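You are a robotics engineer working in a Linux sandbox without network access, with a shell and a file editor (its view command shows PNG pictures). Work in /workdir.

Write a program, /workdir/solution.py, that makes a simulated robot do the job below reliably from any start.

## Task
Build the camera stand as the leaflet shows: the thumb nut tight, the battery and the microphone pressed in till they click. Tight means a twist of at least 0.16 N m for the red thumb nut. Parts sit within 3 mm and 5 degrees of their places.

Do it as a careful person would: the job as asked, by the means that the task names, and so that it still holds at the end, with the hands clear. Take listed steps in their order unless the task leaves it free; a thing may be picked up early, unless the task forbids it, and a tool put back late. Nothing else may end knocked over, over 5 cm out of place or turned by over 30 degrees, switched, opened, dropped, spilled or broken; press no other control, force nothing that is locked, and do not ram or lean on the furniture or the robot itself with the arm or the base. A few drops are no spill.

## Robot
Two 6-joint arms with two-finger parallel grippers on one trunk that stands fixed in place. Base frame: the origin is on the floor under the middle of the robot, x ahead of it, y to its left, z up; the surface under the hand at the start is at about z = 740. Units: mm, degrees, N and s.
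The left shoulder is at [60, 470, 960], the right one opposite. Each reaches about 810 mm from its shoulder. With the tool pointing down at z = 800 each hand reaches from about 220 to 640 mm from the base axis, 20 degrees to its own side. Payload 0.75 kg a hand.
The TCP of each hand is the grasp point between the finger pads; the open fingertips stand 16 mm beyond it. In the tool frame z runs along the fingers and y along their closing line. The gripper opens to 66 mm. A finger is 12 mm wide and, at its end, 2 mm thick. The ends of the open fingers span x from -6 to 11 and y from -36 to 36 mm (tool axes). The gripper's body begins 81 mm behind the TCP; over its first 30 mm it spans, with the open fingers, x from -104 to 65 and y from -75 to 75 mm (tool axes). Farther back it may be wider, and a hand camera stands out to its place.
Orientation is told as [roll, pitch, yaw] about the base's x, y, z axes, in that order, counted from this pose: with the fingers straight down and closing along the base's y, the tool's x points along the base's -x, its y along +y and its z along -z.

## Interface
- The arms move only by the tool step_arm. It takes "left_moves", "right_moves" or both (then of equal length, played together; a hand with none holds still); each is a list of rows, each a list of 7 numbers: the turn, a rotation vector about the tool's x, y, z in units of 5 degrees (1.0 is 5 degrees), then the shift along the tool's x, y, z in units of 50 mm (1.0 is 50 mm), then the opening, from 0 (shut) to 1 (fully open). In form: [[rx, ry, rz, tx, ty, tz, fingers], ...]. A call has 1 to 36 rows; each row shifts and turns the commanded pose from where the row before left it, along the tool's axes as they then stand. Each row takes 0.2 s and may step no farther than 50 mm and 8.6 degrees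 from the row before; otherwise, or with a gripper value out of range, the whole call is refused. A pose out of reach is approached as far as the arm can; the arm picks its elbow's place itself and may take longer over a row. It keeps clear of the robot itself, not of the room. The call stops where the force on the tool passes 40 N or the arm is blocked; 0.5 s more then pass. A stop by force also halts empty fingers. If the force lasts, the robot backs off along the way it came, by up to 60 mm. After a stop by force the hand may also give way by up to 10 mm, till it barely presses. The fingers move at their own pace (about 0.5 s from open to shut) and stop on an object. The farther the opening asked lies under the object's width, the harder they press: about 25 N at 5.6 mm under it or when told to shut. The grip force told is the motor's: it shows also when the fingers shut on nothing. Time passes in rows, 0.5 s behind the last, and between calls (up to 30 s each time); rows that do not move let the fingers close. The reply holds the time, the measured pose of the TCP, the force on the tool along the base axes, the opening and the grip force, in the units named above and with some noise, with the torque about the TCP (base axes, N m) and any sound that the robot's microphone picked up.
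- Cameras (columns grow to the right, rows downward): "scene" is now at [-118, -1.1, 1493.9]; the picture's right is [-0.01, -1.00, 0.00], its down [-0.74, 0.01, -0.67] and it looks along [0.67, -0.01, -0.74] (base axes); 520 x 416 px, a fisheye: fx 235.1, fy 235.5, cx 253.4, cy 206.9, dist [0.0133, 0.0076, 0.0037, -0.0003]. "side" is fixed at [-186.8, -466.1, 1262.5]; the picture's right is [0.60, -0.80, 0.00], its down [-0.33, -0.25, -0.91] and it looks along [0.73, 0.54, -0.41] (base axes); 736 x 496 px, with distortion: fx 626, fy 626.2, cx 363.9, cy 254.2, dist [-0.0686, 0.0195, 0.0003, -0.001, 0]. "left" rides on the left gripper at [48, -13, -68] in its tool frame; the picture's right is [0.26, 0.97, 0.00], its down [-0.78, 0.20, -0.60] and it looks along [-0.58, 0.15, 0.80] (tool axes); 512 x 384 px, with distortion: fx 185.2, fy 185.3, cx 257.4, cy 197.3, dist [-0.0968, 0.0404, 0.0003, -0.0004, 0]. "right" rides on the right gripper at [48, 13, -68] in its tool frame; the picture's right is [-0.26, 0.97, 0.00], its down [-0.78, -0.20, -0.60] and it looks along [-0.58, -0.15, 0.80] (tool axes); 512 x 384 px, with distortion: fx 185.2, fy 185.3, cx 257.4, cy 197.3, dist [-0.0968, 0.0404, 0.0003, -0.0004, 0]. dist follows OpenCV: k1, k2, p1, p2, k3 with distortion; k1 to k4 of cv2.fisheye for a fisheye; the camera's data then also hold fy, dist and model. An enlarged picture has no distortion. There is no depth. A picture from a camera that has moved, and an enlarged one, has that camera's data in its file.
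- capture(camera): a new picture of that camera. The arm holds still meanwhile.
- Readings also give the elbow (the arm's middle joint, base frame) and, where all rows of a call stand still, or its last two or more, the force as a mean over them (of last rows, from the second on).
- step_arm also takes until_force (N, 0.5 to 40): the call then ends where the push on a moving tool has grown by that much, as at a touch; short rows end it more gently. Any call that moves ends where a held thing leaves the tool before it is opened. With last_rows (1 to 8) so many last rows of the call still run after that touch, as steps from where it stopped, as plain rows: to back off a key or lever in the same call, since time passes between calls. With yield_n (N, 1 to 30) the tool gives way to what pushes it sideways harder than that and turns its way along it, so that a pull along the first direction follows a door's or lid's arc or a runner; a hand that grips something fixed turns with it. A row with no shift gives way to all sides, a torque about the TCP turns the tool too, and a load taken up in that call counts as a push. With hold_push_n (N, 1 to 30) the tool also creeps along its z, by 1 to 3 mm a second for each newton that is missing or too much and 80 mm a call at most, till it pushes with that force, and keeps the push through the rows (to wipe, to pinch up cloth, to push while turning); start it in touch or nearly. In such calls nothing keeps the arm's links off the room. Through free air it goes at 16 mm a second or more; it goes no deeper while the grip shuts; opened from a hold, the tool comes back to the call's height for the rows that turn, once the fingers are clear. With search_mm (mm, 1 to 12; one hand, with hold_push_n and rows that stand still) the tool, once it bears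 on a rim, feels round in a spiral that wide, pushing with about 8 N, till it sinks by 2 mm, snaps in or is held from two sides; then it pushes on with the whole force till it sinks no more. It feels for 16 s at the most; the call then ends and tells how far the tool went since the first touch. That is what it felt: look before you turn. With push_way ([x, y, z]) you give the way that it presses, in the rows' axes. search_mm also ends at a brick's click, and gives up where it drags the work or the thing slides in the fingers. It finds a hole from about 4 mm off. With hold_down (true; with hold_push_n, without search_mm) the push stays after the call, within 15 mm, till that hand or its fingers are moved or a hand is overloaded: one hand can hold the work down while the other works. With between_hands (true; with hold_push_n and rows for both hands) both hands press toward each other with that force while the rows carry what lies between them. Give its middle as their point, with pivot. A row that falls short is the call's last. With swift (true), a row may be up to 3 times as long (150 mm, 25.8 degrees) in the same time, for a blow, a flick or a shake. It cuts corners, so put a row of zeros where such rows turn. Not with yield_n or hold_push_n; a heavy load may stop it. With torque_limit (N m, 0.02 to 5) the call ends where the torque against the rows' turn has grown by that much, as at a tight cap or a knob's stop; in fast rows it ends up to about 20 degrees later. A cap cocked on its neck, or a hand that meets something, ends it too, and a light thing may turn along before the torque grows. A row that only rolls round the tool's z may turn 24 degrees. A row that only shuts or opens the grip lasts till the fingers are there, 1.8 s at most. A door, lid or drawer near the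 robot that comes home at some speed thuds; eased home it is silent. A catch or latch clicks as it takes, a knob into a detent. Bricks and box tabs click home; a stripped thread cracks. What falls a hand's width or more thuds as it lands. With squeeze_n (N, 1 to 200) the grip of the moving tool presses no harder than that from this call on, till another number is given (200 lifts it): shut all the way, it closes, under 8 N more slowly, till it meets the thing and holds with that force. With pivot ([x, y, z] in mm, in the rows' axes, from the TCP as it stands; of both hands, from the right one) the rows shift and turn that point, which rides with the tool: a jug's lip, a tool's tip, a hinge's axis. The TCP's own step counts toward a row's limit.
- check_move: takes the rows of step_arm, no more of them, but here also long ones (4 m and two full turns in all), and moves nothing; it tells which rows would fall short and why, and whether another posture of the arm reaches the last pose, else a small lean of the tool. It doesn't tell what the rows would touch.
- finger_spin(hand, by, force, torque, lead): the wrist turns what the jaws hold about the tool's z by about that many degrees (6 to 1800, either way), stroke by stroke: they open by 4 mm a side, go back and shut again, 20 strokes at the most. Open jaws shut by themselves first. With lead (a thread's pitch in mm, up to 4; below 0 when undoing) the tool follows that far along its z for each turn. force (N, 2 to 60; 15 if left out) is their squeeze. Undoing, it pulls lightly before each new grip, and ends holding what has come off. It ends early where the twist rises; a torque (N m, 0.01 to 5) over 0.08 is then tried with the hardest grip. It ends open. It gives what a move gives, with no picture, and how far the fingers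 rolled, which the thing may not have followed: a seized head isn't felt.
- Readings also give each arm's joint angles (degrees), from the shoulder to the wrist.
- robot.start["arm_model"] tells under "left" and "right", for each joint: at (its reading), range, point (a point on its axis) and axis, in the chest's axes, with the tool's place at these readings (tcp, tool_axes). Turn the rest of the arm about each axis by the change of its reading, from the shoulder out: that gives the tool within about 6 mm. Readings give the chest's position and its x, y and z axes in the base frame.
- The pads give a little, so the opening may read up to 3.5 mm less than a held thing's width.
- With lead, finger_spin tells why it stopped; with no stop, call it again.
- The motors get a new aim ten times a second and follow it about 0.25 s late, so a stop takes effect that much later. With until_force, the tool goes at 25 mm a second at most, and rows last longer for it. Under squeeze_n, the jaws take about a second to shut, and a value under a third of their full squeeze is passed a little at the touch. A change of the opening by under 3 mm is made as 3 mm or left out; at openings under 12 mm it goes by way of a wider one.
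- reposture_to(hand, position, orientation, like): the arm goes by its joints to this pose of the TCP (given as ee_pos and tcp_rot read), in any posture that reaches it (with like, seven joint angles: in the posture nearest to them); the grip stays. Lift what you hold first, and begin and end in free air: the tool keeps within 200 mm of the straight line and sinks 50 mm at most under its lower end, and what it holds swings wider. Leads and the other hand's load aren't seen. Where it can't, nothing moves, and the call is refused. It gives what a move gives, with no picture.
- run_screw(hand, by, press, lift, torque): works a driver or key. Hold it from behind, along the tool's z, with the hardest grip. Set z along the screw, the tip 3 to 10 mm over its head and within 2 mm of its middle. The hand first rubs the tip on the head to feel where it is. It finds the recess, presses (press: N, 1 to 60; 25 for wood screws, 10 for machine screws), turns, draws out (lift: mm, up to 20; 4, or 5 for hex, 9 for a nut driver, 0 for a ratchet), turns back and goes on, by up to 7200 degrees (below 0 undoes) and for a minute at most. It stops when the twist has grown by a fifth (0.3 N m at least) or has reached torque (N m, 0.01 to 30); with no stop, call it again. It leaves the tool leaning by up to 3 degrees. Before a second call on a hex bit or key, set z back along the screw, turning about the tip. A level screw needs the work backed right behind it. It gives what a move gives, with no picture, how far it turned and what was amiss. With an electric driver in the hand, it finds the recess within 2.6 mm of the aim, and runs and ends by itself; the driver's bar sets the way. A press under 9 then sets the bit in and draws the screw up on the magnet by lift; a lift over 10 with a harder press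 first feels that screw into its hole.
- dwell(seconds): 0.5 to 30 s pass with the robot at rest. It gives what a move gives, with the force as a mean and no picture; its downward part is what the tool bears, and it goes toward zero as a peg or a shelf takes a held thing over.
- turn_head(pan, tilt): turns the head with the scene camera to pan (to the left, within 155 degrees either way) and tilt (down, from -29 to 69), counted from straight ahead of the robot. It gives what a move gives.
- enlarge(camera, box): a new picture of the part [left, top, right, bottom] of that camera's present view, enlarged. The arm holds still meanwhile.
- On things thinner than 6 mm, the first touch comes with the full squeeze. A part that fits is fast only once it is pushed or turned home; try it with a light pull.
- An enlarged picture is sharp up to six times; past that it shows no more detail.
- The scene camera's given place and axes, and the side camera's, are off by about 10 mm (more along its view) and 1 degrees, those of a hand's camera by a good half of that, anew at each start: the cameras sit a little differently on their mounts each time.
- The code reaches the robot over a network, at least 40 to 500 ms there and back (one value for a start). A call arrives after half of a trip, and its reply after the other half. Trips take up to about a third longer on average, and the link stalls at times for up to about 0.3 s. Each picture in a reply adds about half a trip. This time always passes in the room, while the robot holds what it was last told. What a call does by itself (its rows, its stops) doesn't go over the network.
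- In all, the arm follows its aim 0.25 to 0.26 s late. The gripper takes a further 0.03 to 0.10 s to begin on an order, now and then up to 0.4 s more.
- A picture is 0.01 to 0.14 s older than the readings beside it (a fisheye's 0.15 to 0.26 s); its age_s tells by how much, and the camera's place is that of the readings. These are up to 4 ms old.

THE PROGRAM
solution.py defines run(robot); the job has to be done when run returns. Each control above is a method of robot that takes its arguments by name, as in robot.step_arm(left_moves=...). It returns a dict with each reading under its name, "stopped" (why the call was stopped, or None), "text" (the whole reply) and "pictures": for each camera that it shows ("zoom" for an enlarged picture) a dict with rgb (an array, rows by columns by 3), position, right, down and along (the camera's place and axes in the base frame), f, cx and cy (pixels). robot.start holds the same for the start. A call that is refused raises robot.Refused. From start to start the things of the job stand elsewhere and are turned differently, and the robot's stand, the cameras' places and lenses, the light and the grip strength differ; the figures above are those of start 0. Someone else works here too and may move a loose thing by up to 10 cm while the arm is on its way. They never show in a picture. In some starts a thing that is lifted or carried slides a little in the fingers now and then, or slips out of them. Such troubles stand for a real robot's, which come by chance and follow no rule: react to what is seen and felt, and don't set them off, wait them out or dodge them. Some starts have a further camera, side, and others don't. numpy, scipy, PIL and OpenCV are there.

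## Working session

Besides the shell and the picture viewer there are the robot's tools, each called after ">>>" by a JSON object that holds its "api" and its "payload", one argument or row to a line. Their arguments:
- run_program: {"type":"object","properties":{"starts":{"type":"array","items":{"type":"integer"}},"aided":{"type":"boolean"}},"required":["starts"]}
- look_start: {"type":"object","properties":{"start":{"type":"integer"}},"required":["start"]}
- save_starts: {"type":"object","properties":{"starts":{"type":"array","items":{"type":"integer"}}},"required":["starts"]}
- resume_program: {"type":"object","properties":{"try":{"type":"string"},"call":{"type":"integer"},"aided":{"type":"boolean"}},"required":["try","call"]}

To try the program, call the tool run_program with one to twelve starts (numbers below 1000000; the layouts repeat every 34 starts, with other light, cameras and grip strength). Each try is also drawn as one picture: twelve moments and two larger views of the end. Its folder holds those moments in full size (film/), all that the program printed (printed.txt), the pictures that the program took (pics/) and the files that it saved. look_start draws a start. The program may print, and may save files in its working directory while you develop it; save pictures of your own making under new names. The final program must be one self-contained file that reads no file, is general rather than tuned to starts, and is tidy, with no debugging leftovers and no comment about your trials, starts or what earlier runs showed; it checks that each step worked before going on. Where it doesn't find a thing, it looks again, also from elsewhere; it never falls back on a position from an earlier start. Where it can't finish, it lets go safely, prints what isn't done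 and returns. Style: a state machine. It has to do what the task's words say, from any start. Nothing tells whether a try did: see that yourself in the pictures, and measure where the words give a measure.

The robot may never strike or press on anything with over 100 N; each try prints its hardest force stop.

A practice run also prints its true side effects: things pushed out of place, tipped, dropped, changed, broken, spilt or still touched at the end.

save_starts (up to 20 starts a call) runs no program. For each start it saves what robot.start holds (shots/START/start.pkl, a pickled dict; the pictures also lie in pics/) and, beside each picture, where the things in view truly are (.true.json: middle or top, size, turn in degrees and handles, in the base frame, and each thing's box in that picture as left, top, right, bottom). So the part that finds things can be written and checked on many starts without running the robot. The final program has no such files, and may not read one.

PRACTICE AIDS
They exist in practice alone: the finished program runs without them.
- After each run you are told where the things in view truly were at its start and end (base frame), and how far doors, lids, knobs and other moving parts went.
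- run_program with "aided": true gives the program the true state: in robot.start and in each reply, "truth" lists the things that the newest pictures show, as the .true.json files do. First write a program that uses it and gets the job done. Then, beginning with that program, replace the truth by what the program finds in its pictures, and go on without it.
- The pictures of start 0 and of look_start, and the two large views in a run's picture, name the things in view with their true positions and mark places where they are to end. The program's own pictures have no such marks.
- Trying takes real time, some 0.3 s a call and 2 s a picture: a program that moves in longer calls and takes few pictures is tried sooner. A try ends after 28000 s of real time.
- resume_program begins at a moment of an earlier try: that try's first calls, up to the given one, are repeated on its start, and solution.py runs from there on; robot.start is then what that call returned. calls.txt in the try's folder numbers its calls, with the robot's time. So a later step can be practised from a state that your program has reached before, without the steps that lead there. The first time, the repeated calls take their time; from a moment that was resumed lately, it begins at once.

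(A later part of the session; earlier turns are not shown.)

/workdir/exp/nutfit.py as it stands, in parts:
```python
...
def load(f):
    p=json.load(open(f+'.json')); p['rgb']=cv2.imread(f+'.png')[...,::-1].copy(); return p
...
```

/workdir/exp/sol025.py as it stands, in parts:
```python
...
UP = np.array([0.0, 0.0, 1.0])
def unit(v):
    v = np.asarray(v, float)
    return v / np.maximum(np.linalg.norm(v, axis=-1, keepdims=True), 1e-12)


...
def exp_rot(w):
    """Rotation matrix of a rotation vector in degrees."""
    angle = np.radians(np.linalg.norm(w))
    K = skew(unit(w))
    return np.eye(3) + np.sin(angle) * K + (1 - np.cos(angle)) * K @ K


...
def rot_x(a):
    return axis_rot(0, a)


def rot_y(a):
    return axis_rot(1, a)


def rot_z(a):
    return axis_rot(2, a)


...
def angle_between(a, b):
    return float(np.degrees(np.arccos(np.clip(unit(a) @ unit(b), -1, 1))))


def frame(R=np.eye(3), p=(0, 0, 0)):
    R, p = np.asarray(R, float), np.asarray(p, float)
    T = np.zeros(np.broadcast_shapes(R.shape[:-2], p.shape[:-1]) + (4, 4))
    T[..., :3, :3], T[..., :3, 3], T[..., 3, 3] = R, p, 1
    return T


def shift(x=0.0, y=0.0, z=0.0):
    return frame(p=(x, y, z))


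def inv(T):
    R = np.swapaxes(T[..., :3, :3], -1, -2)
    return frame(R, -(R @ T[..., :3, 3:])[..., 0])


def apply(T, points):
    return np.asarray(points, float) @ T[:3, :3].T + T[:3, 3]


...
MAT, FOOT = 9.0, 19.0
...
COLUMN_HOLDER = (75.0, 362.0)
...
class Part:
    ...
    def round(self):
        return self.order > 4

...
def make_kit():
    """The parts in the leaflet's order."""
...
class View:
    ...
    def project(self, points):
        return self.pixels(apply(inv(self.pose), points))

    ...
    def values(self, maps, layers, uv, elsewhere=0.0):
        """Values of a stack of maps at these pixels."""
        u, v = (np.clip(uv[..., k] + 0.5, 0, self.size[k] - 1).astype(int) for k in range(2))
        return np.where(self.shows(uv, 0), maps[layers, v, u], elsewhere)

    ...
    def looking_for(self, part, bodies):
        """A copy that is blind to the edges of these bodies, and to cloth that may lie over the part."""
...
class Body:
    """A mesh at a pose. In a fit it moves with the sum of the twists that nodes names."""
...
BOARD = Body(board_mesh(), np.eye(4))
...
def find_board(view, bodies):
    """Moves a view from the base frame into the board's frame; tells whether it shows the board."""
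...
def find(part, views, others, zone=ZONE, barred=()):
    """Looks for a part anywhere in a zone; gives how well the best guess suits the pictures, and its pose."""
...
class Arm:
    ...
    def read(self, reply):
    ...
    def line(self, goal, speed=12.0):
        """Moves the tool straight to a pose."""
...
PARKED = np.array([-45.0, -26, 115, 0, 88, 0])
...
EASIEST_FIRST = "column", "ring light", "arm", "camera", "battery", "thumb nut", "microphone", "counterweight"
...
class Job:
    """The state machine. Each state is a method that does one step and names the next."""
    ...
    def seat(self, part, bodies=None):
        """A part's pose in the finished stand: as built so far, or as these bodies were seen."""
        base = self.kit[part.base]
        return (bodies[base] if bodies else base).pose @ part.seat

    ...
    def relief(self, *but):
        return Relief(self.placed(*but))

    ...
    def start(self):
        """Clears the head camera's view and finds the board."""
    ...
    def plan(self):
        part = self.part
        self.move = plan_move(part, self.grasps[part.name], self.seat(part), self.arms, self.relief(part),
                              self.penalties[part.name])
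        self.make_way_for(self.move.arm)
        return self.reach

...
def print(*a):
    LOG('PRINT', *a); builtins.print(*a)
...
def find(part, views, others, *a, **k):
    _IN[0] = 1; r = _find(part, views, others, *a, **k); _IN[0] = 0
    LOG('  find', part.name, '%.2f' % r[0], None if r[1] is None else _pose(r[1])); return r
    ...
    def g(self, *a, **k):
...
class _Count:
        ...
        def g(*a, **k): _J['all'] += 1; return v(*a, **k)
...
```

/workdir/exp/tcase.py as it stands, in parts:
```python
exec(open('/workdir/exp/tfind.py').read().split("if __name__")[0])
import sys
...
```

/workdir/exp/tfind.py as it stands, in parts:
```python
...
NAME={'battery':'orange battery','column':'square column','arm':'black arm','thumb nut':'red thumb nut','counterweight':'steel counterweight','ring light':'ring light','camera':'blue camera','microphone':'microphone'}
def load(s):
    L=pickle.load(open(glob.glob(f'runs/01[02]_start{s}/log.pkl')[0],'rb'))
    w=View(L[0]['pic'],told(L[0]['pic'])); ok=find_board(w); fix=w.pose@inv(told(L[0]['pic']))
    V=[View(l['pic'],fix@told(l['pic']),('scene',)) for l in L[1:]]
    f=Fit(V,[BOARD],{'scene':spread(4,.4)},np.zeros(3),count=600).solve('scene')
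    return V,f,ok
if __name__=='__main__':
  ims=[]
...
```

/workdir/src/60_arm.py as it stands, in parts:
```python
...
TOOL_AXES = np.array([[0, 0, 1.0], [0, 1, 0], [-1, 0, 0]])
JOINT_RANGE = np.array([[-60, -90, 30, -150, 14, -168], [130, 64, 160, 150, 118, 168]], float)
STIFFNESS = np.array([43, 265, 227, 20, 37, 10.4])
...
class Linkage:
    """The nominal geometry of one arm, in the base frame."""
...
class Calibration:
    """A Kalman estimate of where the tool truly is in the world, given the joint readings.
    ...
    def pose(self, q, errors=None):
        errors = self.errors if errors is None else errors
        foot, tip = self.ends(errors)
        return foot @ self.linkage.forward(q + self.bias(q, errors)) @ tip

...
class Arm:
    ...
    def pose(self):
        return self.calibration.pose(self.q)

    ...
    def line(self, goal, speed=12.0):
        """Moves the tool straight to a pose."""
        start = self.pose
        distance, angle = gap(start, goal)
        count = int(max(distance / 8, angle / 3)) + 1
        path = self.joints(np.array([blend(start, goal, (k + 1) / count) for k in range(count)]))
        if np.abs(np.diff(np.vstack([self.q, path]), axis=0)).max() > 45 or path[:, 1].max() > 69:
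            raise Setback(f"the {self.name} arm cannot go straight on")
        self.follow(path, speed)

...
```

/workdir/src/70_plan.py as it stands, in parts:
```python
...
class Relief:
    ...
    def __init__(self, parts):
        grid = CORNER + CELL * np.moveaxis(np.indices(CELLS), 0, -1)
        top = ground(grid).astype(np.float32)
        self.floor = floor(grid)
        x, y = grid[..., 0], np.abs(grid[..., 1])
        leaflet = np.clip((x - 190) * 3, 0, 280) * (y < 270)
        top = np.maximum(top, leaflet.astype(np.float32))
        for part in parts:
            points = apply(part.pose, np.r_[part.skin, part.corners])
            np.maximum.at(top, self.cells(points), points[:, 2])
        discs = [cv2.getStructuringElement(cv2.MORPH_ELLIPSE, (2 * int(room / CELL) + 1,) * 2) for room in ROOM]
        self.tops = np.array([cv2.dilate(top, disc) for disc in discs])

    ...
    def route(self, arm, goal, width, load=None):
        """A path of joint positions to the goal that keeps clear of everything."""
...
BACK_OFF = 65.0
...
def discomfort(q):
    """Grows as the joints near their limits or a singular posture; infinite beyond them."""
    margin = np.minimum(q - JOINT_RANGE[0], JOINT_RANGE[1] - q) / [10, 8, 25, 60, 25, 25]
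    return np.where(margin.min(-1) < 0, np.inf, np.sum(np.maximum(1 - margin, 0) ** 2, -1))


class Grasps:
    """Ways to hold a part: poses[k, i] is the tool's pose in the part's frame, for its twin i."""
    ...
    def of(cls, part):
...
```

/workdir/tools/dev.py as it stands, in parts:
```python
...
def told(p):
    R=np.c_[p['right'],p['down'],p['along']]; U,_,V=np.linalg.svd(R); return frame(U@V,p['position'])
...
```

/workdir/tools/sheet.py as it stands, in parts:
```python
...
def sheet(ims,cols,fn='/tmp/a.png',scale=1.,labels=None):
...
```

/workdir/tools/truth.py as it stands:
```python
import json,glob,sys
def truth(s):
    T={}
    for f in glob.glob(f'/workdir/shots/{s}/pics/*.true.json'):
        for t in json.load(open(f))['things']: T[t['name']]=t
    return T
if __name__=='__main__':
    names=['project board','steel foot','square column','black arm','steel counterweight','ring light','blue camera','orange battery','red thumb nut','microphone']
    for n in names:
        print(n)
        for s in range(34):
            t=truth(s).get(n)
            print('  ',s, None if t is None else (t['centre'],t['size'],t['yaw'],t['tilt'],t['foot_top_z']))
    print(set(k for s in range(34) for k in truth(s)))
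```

View /workdir/runs/025_start0/film.png

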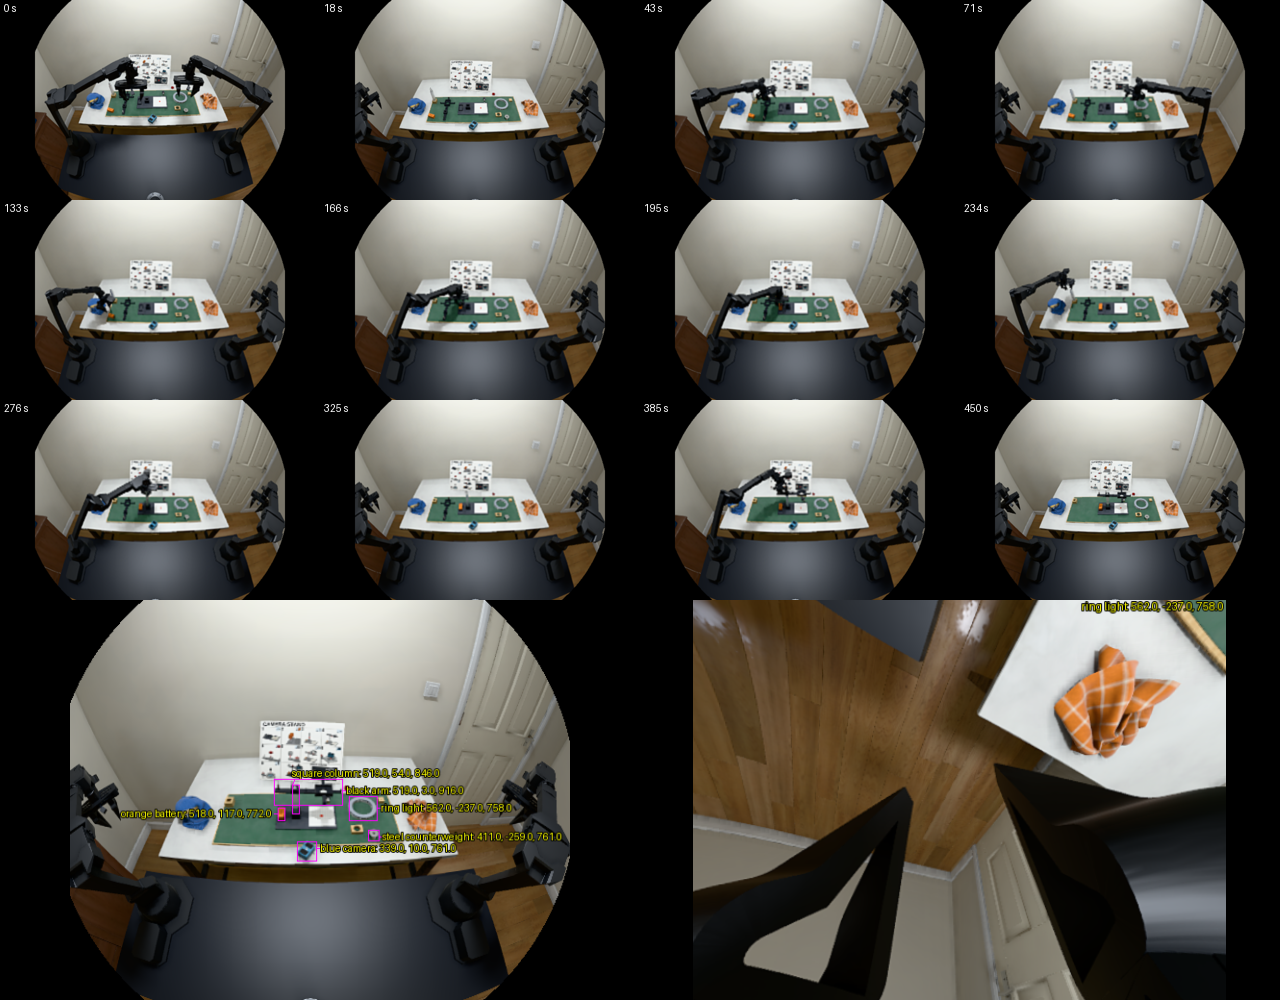

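```bash
cd /workdir && cat > /tmp/t.py <<'E'
import sys; sys.path.insert(0,'tools')
from truth import truth
import numpy as np
N=['orange battery','black arm','red thumb nut','steel counterweight','ring light','blue camera','microphone']
for s in range(34):
    T=truth(s); B=np.array(T['project board']['centre'])*[1,1,0]+[0,0,740]
    print('%2d'%s,'%d,%d'%tuple(B[:2]),' | '.join(('%d,%d,%d y%d'%(*(np.array(T[n]['centre'])-B),T[n]['yaw'])+(' t%d'%T[n]['tilt'] if T[n]['tilt'] else '')) if n in T else '-' for n in N))
E
python3 /tmp/t.py
```

```text
 0 523,10 -96,351,22 y-17 | -2,235,27 y0 | 180,-196,7 y23 | -112,-269,21 y-30 | 39,-247,18 y-85 | -184,0,21 y144 | 89,-99,21 y179 t90
 1 523,110 -1,445,13 y-157 | -2,235,27 y0 | -178,-367,7 y-40 | -167,-433,12 y2 | 109,-345,18 y-24 | 129,52,30 y-68 | -104,-297,21 y-177 t90
 2 473,10 -118,356,22 y-134 | -2,235,27 y0 | -2,-198,16 y-112 | -11,-407,17 y53 t19 | 170,-338,16 y-8 t6 | -179,-66,21 y-104 t54 | 154,-83,16 y51 t101
 3 473,110 -123,349,22 y-116 | -2,235,27 y0 | -121,-314,16 y-89 | 54,-420,12 y17 | 62,-225,18 y-90 | -204,-216,21 y82 t90 | 184,-319,12 y74 t90
 4 473,10 158,449,13 y-149 | -2,235,27 y0 | 176,-300,7 y131 | 99,-438,12 y-169 | -17,-279,18 y83 | -185,-86,21 y65 | 144,-53,21 y64 t90
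 5 473,160 -185,180,13 y-72 | -2,235,27 y0 | -177,-208,7 y-169 | 81,-408,17 y-76 t18 | 166,-298,16 y86 t7 | 128,27,30 y-170 | -88,-209,30 y108 t48
 6 523,-40 7,353,22 y77 | -2,235,27 y0 | -166,-41,7 y101 | -115,-405,18 y135 t21 | 62,-225,18 y-90 | -146,-255,30 y58 | -105,-338,21 y-24 t90
 7 523,10 188,312,13 y171 | -100,305,27 y-94 | -175,-349,7 y38 | -145,-287,21 y13 | 68,-207,18 y-84 | -180,34,21 y-180 | 105,-374,21 y-5 t90
 8 473,110 -113,371,22 y69 | -2,235,27 y0 | 31,-472,7 y-24 | -160,-246,18 y-45 t21 | 62,-225,18 y-90 | -125,-5,30 y-134 | -105,-360,21 y-108 t90
 9 523,110 -174,83,17 y21 t23 | -2,235,27 y0 | -124,-93,16 y-63 | 3,-412,17 y105 t15 | 62,-225,18 y-90 | 25,-340,30 y12 | 197,-377,12 y145 t90
10 473,60 -117,98,22 y113 | -2,235,27 y0 | -107,11,16 y-162 | -182,-341,12 y129 | 62,-225,18 y-90 | -114,-319,30 y-85 | -127,-253,21 y118 t90
11 473,110 -7,414,18 y-168 t12 | -72,251,27 y-173 | 222,-302,7 y23 | 26,-372,21 y148 | 62,-225,18 y-90 | -143,-449,21 y10 t90 | -132,-132,21 y71 t90
12 473,110 190,283,13 y-83 | -59,249,27 y7 | 39,-434,7 y178 | -73,-389,21 y-27 | 62,-225,18 y-90 | -173,-311,21 y167 | 252,-323,12 y14 t90
13 473,60 -10,374,22 y-136 | -86,256,27 y178 | -120,-200,16 y86 | 39,-472,12 y-118 | 25,-237,18 y74 | -127,-13,30 y29 | 198,-401,12 y164 t90
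14 523,10 -124,355,22 y-62 | -2,235,27 y0 | -47,-394,16 y95 | -73,-331,21 y-131 | 89,-222,18 y-113 | -172,-139,21 y-31 | 155,-420,12 y-107 t90
15 523,60 -186,156,13 y177 | -2,235,27 y0 | -180,-51,7 y125 | 67,-435,12 y-45 | 8,-296,18 y51 | 173,-389,21 y49 | -191,-295,12 y128 t90
16 523,60 -155,77,21 y-136 t20 | -2,235,27 y0 | -148,-180,16 y158 | -49,-262,21 y-54 | 101,-252,18 y-114 | -167,-32,21 y-179 | -138,-335,21 y-74 t90
17 523,60 6,384,22 y-52 | -2,235,27 y0 | 37,-456,7 y-173 | -145,-124,21 y125 | 69,-233,18 y96 | -41,-422,21 y47 | 131,-348,21 y171 t90
18 523,10 -118,134,22 y140 | -47,249,27 y180 | -173,-249,7 y10 | 201,-333,12 y86 | 52,-234,18 y-166 | -177,-87,21 y170 | 16,-434,12 y-95 t90
19 473,-40 192,356,13 y-9 | -2,235,27 y0 | -185,-85,7 y-69 | -184,-277,12 y180 | 62,-225,18 y-90 | 116,-49,30 y121 | -174,-209,12 y-1 t90
20 523,160 135,401,21 y130 t19 | -109,364,27 y128 | 48,-447,7 y-97 | -24,-180,21 y98 | 109,-230,18 y-81 | -125,-120,30 y-4 | -158,-281,15 y132 t99
21 473,-40 132,353,22 y3 | -117,299,27 y-107 | -191,-173,7 y-170 | -73,-274,21 y155 | 94,-240,18 y-95 | 127,-50,30 y22 | 107,-118,21 y77 t90
22 473,60 -182,153,13 y-13 t90 | -87,390,27 y-119 | -168,-19,7 y-25 | 96,-409,17 y39 t17 | 51,-216,18 y2 | -179,-294,21 y-76 | -41,-365,21 y-70 t90
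23 523,60 200,332,13 y-45 | -83,460,24 y-89 t3 | -28,-426,7 y5 | 40,-475,12 y23 | 180,-346,15 y9 t6 | -131,-307,30 y17 | 116,-45,21 y-64 t90
24 473,-40 -158,90,20 y138 t17 | -55,326,27 y-90 | -45,-295,16 y162 | -135,-186,21 y83 | 69,-256,18 y101 | -201,-47,21 y-60 t90 | 19,-429,12 y12 t90
25 473,110 -134,104,22 y-160 | -105,350,27 y-95 | -104,-294,16 y-147 | -19,-448,12 y106 | 62,-225,18 y-90 | -179,-10,21 y-66 | 124,-368,21 y-173 t90
26 473,160 134,363,22 y-90 | -49,362,27 y-89 | 129,-379,16 y180 | -184,-192,12 y-173 | 62,-225,18 y-90 | 22,-356,30 y-173 | 14,-437,12 y-71 t90
27 473,110 113,461,13 y-104 | -126,367,27 y90 | 29,-377,16 y-44 | -180,-182,12 y-12 | 62,-225,18 y-90 | -173,6,21 y117 | -123,-242,21 y-134 t90
28 473,160 -41,388,22 y-117 | -2,235,27 y0 | -132,-365,16 y-122 | 59,-392,21 y107 | 70,-243,18 y25 | -181,59,21 y173 | -169,-316,12 y3 t90
29 473,60 144,366,22 y64 | -2,235,27 y0 | -165,-179,7 y-6 | -76,-403,19 y8 t24 | 89,-208,18 y-5 | 62,-432,21 y-66 | -181,-365,12 y119 t90
30 473,110 133,114,22 y-45 | -125,328,27 y-100 | -71,-277,16 y11 | -162,-223,18 y-107 t19 | 62,-225,18 y-90 | 24,-340,30 y-179 | 170,-324,12 y-9 t90
31 423,10 154,350,21 y64 t18 | -2,235,27 y0 | -54,-341,16 y-45 | -109,-452,12 y-31 | 62,-225,18 y-90 | 175,-367,21 y117 | -114,-206,21 y-62 t90
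32 473,60 -179,352,13 y-178 t90 | -2,235,27 y0 | -181,-227,7 y63 | 153,-396,19 y174 t24 | 62,-225,18 y-90 | -108,-367,30 y-14 | -55,-253,21 y59 t90
33 573,110 -134,386,22 y110 | -2,235,27 y0 | -176,-284,7 y178 | -148,-132,21 y-50 | 110,-222,18 y-7 | 27,-345,30 y-73 | -56,-401,21 y138 t90
```

```bash
cd /workdir && cat > /tmp/t.py <<'E'
exec(open('/workdir/tools/dev.py').read())
ims=[]
for s in (0,1,3,5,6,19,31,33):
    st=pickle.load(open(f'shots/{s}/start.pkl','rb')); P=st['pictures']
    if 'side' in P: ims.append(P['side']['rgb']); print(s,P['side']['position'])
sheet(ims[:4],2,scale=1)
E
python3 /tmp/t.py; cat tools/sheet.py
```

```text
0 [-186.8 -466.1 1262.5]
1 [ 166.3 -824.2 1153.1]
3 [ 341.9  976.6 1146.2]
5 [-273.6 -446.3 1239. ]
6 [  295.7 -1283.8  1341.4]
19 [ 108.3  860.4 1108.5]
31 [ 273.6  865.4 1114.7]
33 [  135.7 -1045.4  1285.8]
import cv2,numpy as np
def sheet(ims,cols,fn='/tmp/a.png',scale=1.,labels=None):
    out=[]
    H=max(i.shape[0] for i in ims);W=max(i.shape[1] for i in ims)
    for k,im in enumerate(ims):
        c=np.zeros((H,W,3),np.uint8); c[:im.shape[0],:im.shape[1]]=im[...,::-1]
        if scale!=1: c=cv2.resize(c,None,fx=scale,fy=scale,interpolation=cv2.INTER_AREA if scale<1 else cv2.INTER_CUBIC)
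        if labels: cv2.putText(c,str(labels[k]),(4,16),0,0.55,(0,255,255),2)
        out.append(c)
    while len(out)%cols: out.append(out[0]*0)
    cv2.imwrite(fn,np.vstack([np.hstack(out[i:i+cols]) for i in range(0,len(out),cols)]))
```

View /tmp/a.png

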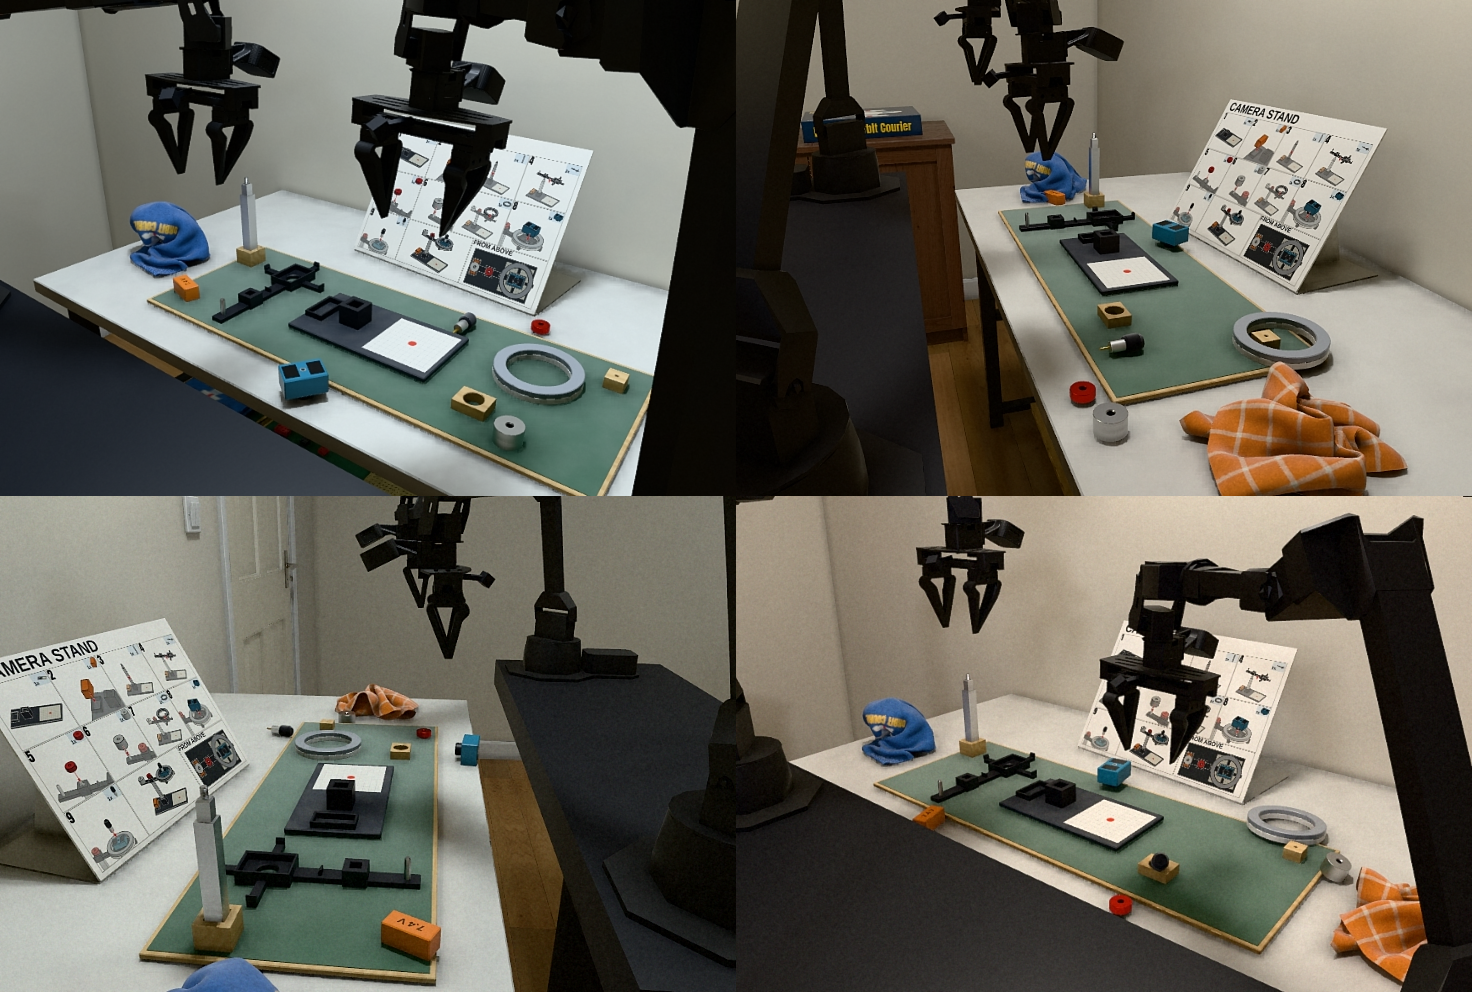

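```bash
cd /workdir && cat > /tmp/t.py <<'E'
exec(open('/workdir/tools/dev.py').read())
obs={'br':{0:(535,312),1:(560,291),3:(249,269),5:(507,306)},'bl':{0:(356,251),3:(97,384),5:(340,254)},'tr':{0:(593,150),1:(651,128),3:(165,122),5:(561,151)},'tl':{1:(494,100)}}
for k,o in obs.items():
    A=np.zeros((3,3));b=np.zeros(3);G=[]
    for s,uv in o.items():
        p=pickle.load(open(f'shots/{s}/start.pkl','rb'))['pictures']['side']; B=np.array(truth(s)['project board']['centre'])*[1,1,0]+[0,0,740]
        K=np.array([[p['f'],0,p['cx']],[0,p['fy'],p['cy']],[0,0,1]]); xy=cv2.undistortPoints(np.array([[uv]],float),K,np.array(p['dist']))[0,0]
        T=told(p); d=unit(T[:3,:3]@np.r_[xy,1]); c=T[:3,3]-B; M=np.eye(3)-np.outer(d,d); A+=M; b+=M@c; G.append((c-d*c[2]/d[2]).round())
    print(k,np.linalg.lstsq(A,b,rcond=None)[0],G)
E
python3 /tmp/t.py
cat > /tmp/t.py <<'E'
exec(open('/workdir/exp/tfind.py').read().split("if __name__")[0].replace("ok=find_board(w)","ok=find_board(w,[BOARD])"))
ims=[]
for s in (0,3,5,6,12,20,23,26):
    V,f,ok=load(s); v=V[1]; im=v.rgb.copy()
    for x in range(160,330,20):
        uv=v.project(np.array([[x,-250,0],[x,250,0]])).astype(int); cv2.line(im,tuple(map(int,uv[0])),tuple(map(int,uv[1])),(255,0,0) if x in(200,300) else (0,0,255),1)
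    for y in (-200,200):
        uv=v.project(np.array([[150,y,0],[320,y,0]])).astype(int); cv2.line(im,tuple(map(int,uv[0])),tuple(map(int,uv[1])),(255,0,0),1)
    ims.append(im[:230])
sheet(ims,3)
E
python3 /tmp/t.py
```

```text
br [ 239.01 -174.94   -9.67] [array([ 199., -160.,    0.]), array([ 253., -194.,    0.]), array([ 213., -142.,   -0.]), array([ 236., -188.,    0.])]
bl [283.25 261.54 -17.08] [array([220., 236.,   0.]), array([283., 270.,   0.]), array([257., 224.,   0.])]
tr [ 378.29 -191.66  260.66] [array([1325.,  106.,    0.]), array([1775., 1169.,    0.]), array([ 1301., -2143.,     0.]), array([1664.,  249.,    0.])]
tl [173.19 -67.59 303.84] [array([1647., 2342.,    0.])]
```

View /tmp/a.png

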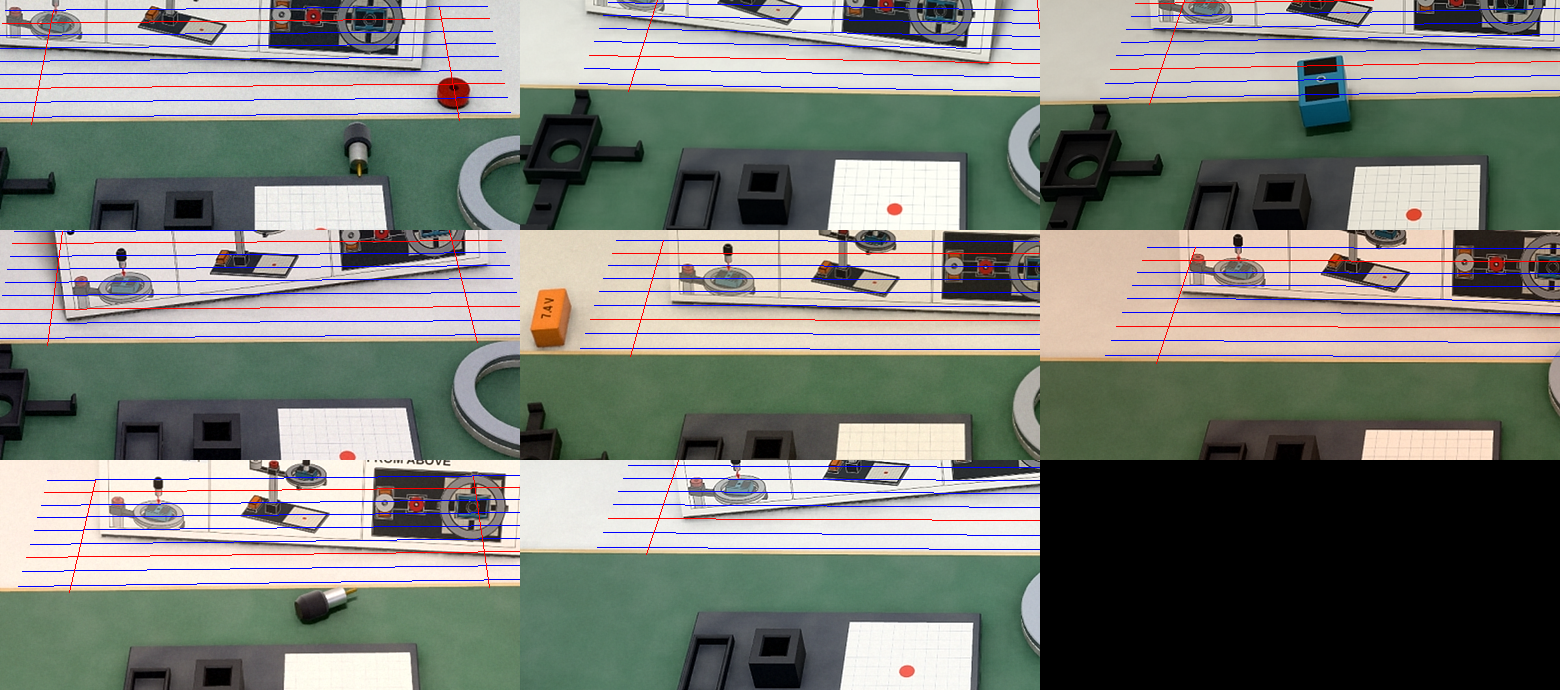

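```bash
cd /workdir && cat > exp/cache.py <<'E'
exec(open('/workdir/exp/tfind.py').read().split("if __name__")[0].replace("ok=find_board(w)","ok=find_board(w,[BOARD])"))
os.makedirs('exp/poses',exist_ok=True)
for s in map(int,sys.argv[1:]):
    V,f,ok=load(s); TR=truth(s); B=np.array(TR['project board']['centre'])*[1,1,0]+[0,0,740]
    kit={p.name:p for p in make_kit()}; others=[BOARD,Body(kit['foot'].mesh,np.eye(4),fitted=False),Body(kit['column'].mesh,shift(*COLUMN_HOLDER,MAT),fitted=False)]; R={}
    for n in EASIEST_FIRST[1:]:
        p=kit[n]; c=np.array(TR[NAME[n]]['centre'])-B; r=110 if n=='arm' else 40
        q,T=find(p,[v.looking_for(p,others) for v in V],others,zone=(c[0]-r,c[0]+r,c[1]-r,c[1]+r))
        if T is not None:
            e=np.linalg.norm(apply(T,(p.corners.min(0)+p.corners.max(0))/2)-c)
            if e<10: R[n]=T; others.append(Body(p.mesh,T,fitted=False))
    print(s,[n for n in EASIEST_FIRST[1:] if n not in R],flush=True)
    pickle.dump(R,open(f'exp/poses/{s}.pkl','wb'))
E
export OMP_NUM_THREADS=1 OPENBLAS_NUM_THREADS=1; (python3 exp/cache.py 0 1 2 3 4 5 6 7 8 9 10 11 > /tmp/c1.txt 2>&1 &); python3 exp/cache.py 12 13 14 16 17 18 20 22 23 24 26 27; sleep 5; cat /tmp/c1.txt
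python3 -c "
import pickle
m=pickle.load(open('shots/0/start.pkl','rb'))['arm_model']['right']
print({k:(v if k!='joints' else [j['range'] for j in v]) for k,v in m.items()} if isinstance(m,dict) else m)" | cut -c1-900
```

```text
12 []
13 ['counterweight']
14 []
16 []
17 []
18 []
20 ['battery']
22 []
23 ['counterweight']
24 []
26 []
27 []
0 []
1 []
2 []
3 []
4 []
5 ['ring light']
6 []
7 []
8 ['thumb nut']
9 []
10 []
11 []
{'at': [50.02, 5.38, 0.0, 83.45, 0.06, 91.92, 49.75], 'range': [[-175.0, 175.0], [-104.0, 70.0], [0.0, 0.0], [2.0, 178.0], [-175.0, 175.0], [-105.0, 126.0], [-175.0, 175.0]], 'point': [[60.0, -470.0, -48.0], [60.0, -470.0, 0.0], [60.0, -470.0, 0.0], [116.2, -403.0, 293.1], [244.6, -249.8, 297.2], [308.9, -173.2, 299.2], [307.9, -174.2, 194.5]], 'axis': [[0.0, 0.0, 1.0], [-0.7663, 0.6425, 0.0], [0.0, 0.0, 0.0], [-0.7663, 0.6425, 0.0], [0.6424, 0.7661, 0.0205], [-0.7663, 0.6425, 0.001], [-0.0091, -0.0093, -0.9999]], 'slides': [False, False, False, False, False, False, False], 'tcp': [307.1, -175.0, 99.5], 'tool_axes': [[-1.0, -0.0039, 0.0084], [-0.004, 1.0, -0.0092], [-0.0083, -0.0093, -0.9999]]}
```

```bash
cd /workdir && cat > exp/tplan.py <<'E'
exec(open('/workdir/tools/dev.py').read())
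NAME={'battery':'orange battery','arm':'black arm','thumb nut':'red thumb nut','counterweight':'steel counterweight','ring light':'ring light','camera':'blue camera','microphone':'microphone'}
class A:
    def __init__(s,side,base): s.side=side; s.name='LR'[side>0]; s.linkage=Linkage(side); s.calibration=Calibration(s.linkage); s.calibration.base=base; s.q=PARKED.copy()
    def joints(s,T): return s.calibration.joints(T)
KIT=make_kit(); GR={p.name:Grasps.of(p) for p in KIT}
def layout(s,rng):
    TR=truth(s); B=np.array(TR['project board']['centre'])*[1,1,0]+[0,0,740]
    f=f'exp/poses/{s}.pkl'; R=pickle.load(open(f,'rb')) if os.path.exists(f) else {}
    kit={p.name:copy.copy(p) for p in KIT}; kit['foot'].pose=np.eye(4); kit['foot'].seated=True; kit['column'].pose=shift(*COLUMN_HOLDER,MAT)
    for n,tn in NAME.items():
        p=kit[n]; t=TR[tn]; c=np.array(t['centre'])-B
        if n in R: p.pose=R[n]; continue
        Rm=rot_z(t['yaw']+90*(n=='battery'))
        if n=='microphone': Rm=rot_z(rng.uniform(0,360))@rot_y(t['tilt'])
        elif t['tilt']>60: Rm=Rm@rot_x(90)
        elif t['tilt']:
            out=np.array([np.sign(c[0]),0,0]) if abs(abs(c[0])-150)<abs(abs(c[1])-395) else np.array([0,np.sign(c[1]),0]); Rm=exp_rot(t['tilt']*np.cross(UP,out))@Rm
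        p.pose=frame(Rm,c)@shift(*-(p.corners.min(0)+p.corners.max(0))/2)
    j=Job.__new__(Job); j.kit=kit; j.grasps=GR; j.foot=kit['foot']; j.arms=[A(k,inv(shift(*B))) for k in(-1,1)]
    j.penalties={n:np.zeros((2,len(g.poses))) for n,g in GR.items()}; j.make_way_for=lambda a:None; j.tries=dict.fromkeys(kit,0)
    return j
def simulate(s,j):
    out=[]
    for step in range(24):
        j.part=next((p for p in j.kit.values() if not p.seated),None)
        if j.part is None: break
        try: j.plan()
        except Setback as e:
            out.append(f'{j.part.name[:3]}:FAIL'); j.part.pose=j.seat(j.part); j.part.seated=True; continue
        m,p=j.move,j.part; a,b=p.pose@m.grasp,m.target@m.grasp; qa,qb=m.arm.joints(a),m.arm.joints(b); note=''
        try:
            m.arm.q=PARKED.copy(); j.relief().route(m.arm,m.arm.joints(a@shift(z=-BACK_OFF)),min(m.width+20,66))
            m.arm.q=m.arm.joints(shift(z=p.rise)@a); j.relief(p).route(m.arm,m.arm.joints(shift(z=p.travel+25 if m.final else 40)@b),m.width,apply(inv(m.grasp),p.dabs))
            p.pose=m.target; m.arm.q=m.arm.joints(b@shift(z=-BACK_OFF)); j.relief().route(m.arm,PARKED,m.width+10)
        except Setback: note='!ROUTE'
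        p.pose=m.target; p.seated=m.final
        tl=lambda T:angle_between(T[:3,2],-UP)
        out.append(f'{p.name[:3]}{m.arm.name}{tl(a):.0f}{">" if m.final else "~"}{tl(b):.0f}'+(f'w{m.width}' if m.width>50 else '')+(f'(q{max(qa[1],qb[1]):.0f})' if max(qa[1],qb[1])>61 else '')+note)
    print(s,' '.join(out),flush=True)
if __name__=='__main__':
    for s in (map(int,sys.argv[1:]) if len(sys.argv)>1 else range(34)): simulate(s,layout(s,np.random.default_rng(s)))
E
python3 - <<'E'
import re
p='/workdir/src/60_arm.py'; s=open(p).read()
s=s.replace("[130, 64, 160, 150, 118, 168]","[130, 68, 160, 150, 118, 168]").replace("path[:, 1].max() > 69","path[:, 1].max() > 70.5")
open(p,'w').write(s)
p='/workdir/src/70_plan.py'; s=open(p).read()
s=s.replace("leaflet = np.clip((x - 190) * 3, 0, 280) * (y < 270)","leaflet = np.clip((x - 200) * 1.7, 0, 280) * (y < 260)").replace("/ [10, 8, 25, 60, 25, 25]","/ [10, 12, 25, 60, 25, 25]")
open(p,'w').write(s)
E
export OMP_NUM_THREADS=1 OPENBLAS_NUM_THREADS=1; time (python3 exp/tplan.py $(seq 0 16) > /tmp/p1.txt 2>&1 & python3 exp/tplan.py $(seq 17 33) > /tmp/p2.txt 2>&1; wait); cat /tmp/p1.txt /tmp/p2.txt
```

```text
0 batL6>8 colL22>22 armL30>30 thu:FAIL couR22~22 couL15>15 rinR15>15 camR23>23 mic:FAIL
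1 batL4>0 colL8>8 armL7>8 thuR1~0 thuL15>15 couR7~8 couL15>15 rinR37>38 cam:FAIL micR21>67
2 batL3>0 colL15>15 armL14>15 thuR37>38 couR35>52 rinR10>15 camL39>15w60 mic:FAIL
3 batL4>0 colL0>0 armL0>0 thuR1~0 thuL0>0 couR2~0 couL0>0 rinR30>30 camL37>52w60 micR37>52
4 batL3>0 colL15>15 armL16>15 thuR38>38 couR45>45 rinR15>15 camL45>45w60 micR43>45(q62)
5 batL6>8 colL0>0 armL0>0 thuL5>8 couR2~15 couL0>0 rinR34>38 camL14>15w60 micL14>53
6 batL24>22w56 colL38>38 armL37>38 thuL29>30(q62) couR34>53 rinR0>0 camR15>15 micR44>45
7 bat:FAIL colL22>22 armL30>30 thuR41>45 couR20~22 couL15>15 rinR15>15 camR45>45 mic:FAIL
8 batL3>0 colL0>0 armL0>0 thuR0~0 thuL0>0 couL26>30 rinR30>30 camR45>45 micR32>60
9 batL23>0 colL8>8 armL7>8 thuL15>15 couR7~8 couL15>15 rinR38>38 camR51>52 mic:FAIL
10 batL4>0 colL8>8 armL8>8 thuL7>8!ROUTE couR3~0 couL15>15 rinR15>15 camR22>23 micR47>45
11 batL9>0 colL0>0 armL0>0 thuR35~22(q66) thuL15>15!ROUTE couR22~22 couL15>15!ROUTE rinR30>30 camR45>45w60 micR25>75
12 batL16>15 colL0>0 armL0>0 thuR2~0 thuL0>0 couR1~0 couL0>0 rinR30>30 camR45>45 mic:FAIL
13 batL4>0 colL8>8 armL8>8 thuR47>45 couR0~0 couL15>15 rinR15>15 camR22>23 micR35~38(q67) micR45>45
14 batL6>8 colL22>22 armL31>30 thuR45>45 couR22~22 couL15>15!ROUTE rinR15>15 camR45>45 mic:FAIL
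15 batL0>0 colL15>15 armL15>15 thuL15>15!ROUTE couR0~0 couL22>22 rinR30>30 camR45>45 micR45>45
16 batL18>0 colL15>15 armL15>15 thuL30>30 couR0~0 couL22>22 rinR30>30 camR46>45 micR43>45
17 batL9>8 colL15>15 armL15>15 thuR15~22!ROUTE thuL15>15 couL21>22 rinR30>30 camR44>45 mic:FAIL
18 batL6>8 colL22>22 armL44>45 thuR44>45 couR29~30(q65) couL15>15!ROUTE rinR15>15 camR45>45 micR37>45
19 bat:FAIL colL22>22 armL30>30 thuL22>22 couR38>38 rinR0>0 camR22~22w60 camR15>15 micR45>45
20 batL46>30w56(q67) colL0>0 armL1>0 thuR2~0 thuL8>8 couL22>22(q64) rinR31~30(q64) rinL38>38(q64) camL2>0 mic:FAIL
21 bat:FAIL colL22>22 armL30>30 thuR22>22 couR38>38 rinR0>0 camR23>23 micR38>52(q64)
22 batL29>60w56 colL8>8 armL7>8 thuL7>8 couR7~22 couL0>0 rinR15>15 camR21>23 micR44>45
23 bat:FAIL colL15>15 armL25>22 thuR2~0 thuL22>22 couR0~0 couL22>22 rinR27>30 camR45>45w60 mic:FAIL
24 batL11>8 colL22>22 armL30>30 thuR22>22 couR35>38 rinR0>0 camR45>45w60!ROUTE micR36>52
25 batL0>0 colL0>0 armL8>8 thuL45>45(q67) couR0~0 couL0>0 rinR30>30 camL15>15 micR0>90(q63)
26 bat:FAIL colL0>0 armL0>0 thuR7~8 thuL0>0 couL3>0 rinR38>38 camR51>52 micR35>52
27 batL2>0 colL0>0 armL1>0 thuR1~0 thuL0>0 couL12>15 rinR30>30 camL13>15 micR19~15 micR45>45
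28 batL0>0 colL0>0 armL0>0 thuR0~0 thuL0>0 couR8~8 couL0>0 rinR38>38 camL8>8 mic:FAIL
29 batL15>15w56 colL8>8 armL8>8 thuR45>45 couR9~22 couL0>0 rinR15>15 camR23>23 micR37>52
30 batL15>15(q62) colL0>0 armL0>0 thuR0~0 thuL0>0 couL20>22 rinR30>30 camR45>45 mic:FAIL
31 batL12>8 colL8>8 armL8>8 thuR30>30 couR38>38 rinR0>0 camR23>23 mic:FAIL
32 batL8~8 batL45>45w56 colL8>8 armL8>8 thuL30>30(q64) couR10~22 couL0>0 rinR15>15 camR23>23 mic:FAIL
33 batL0>0 colL15>15 armL22>22 thuR30~30 thuL22>22!ROUTE couL15>15 rin:FAIL camR30~30(q64) camL45>45w60 micR37>52
real	1m5.196s
user	1m50.501s
sys	0m6.419s
```

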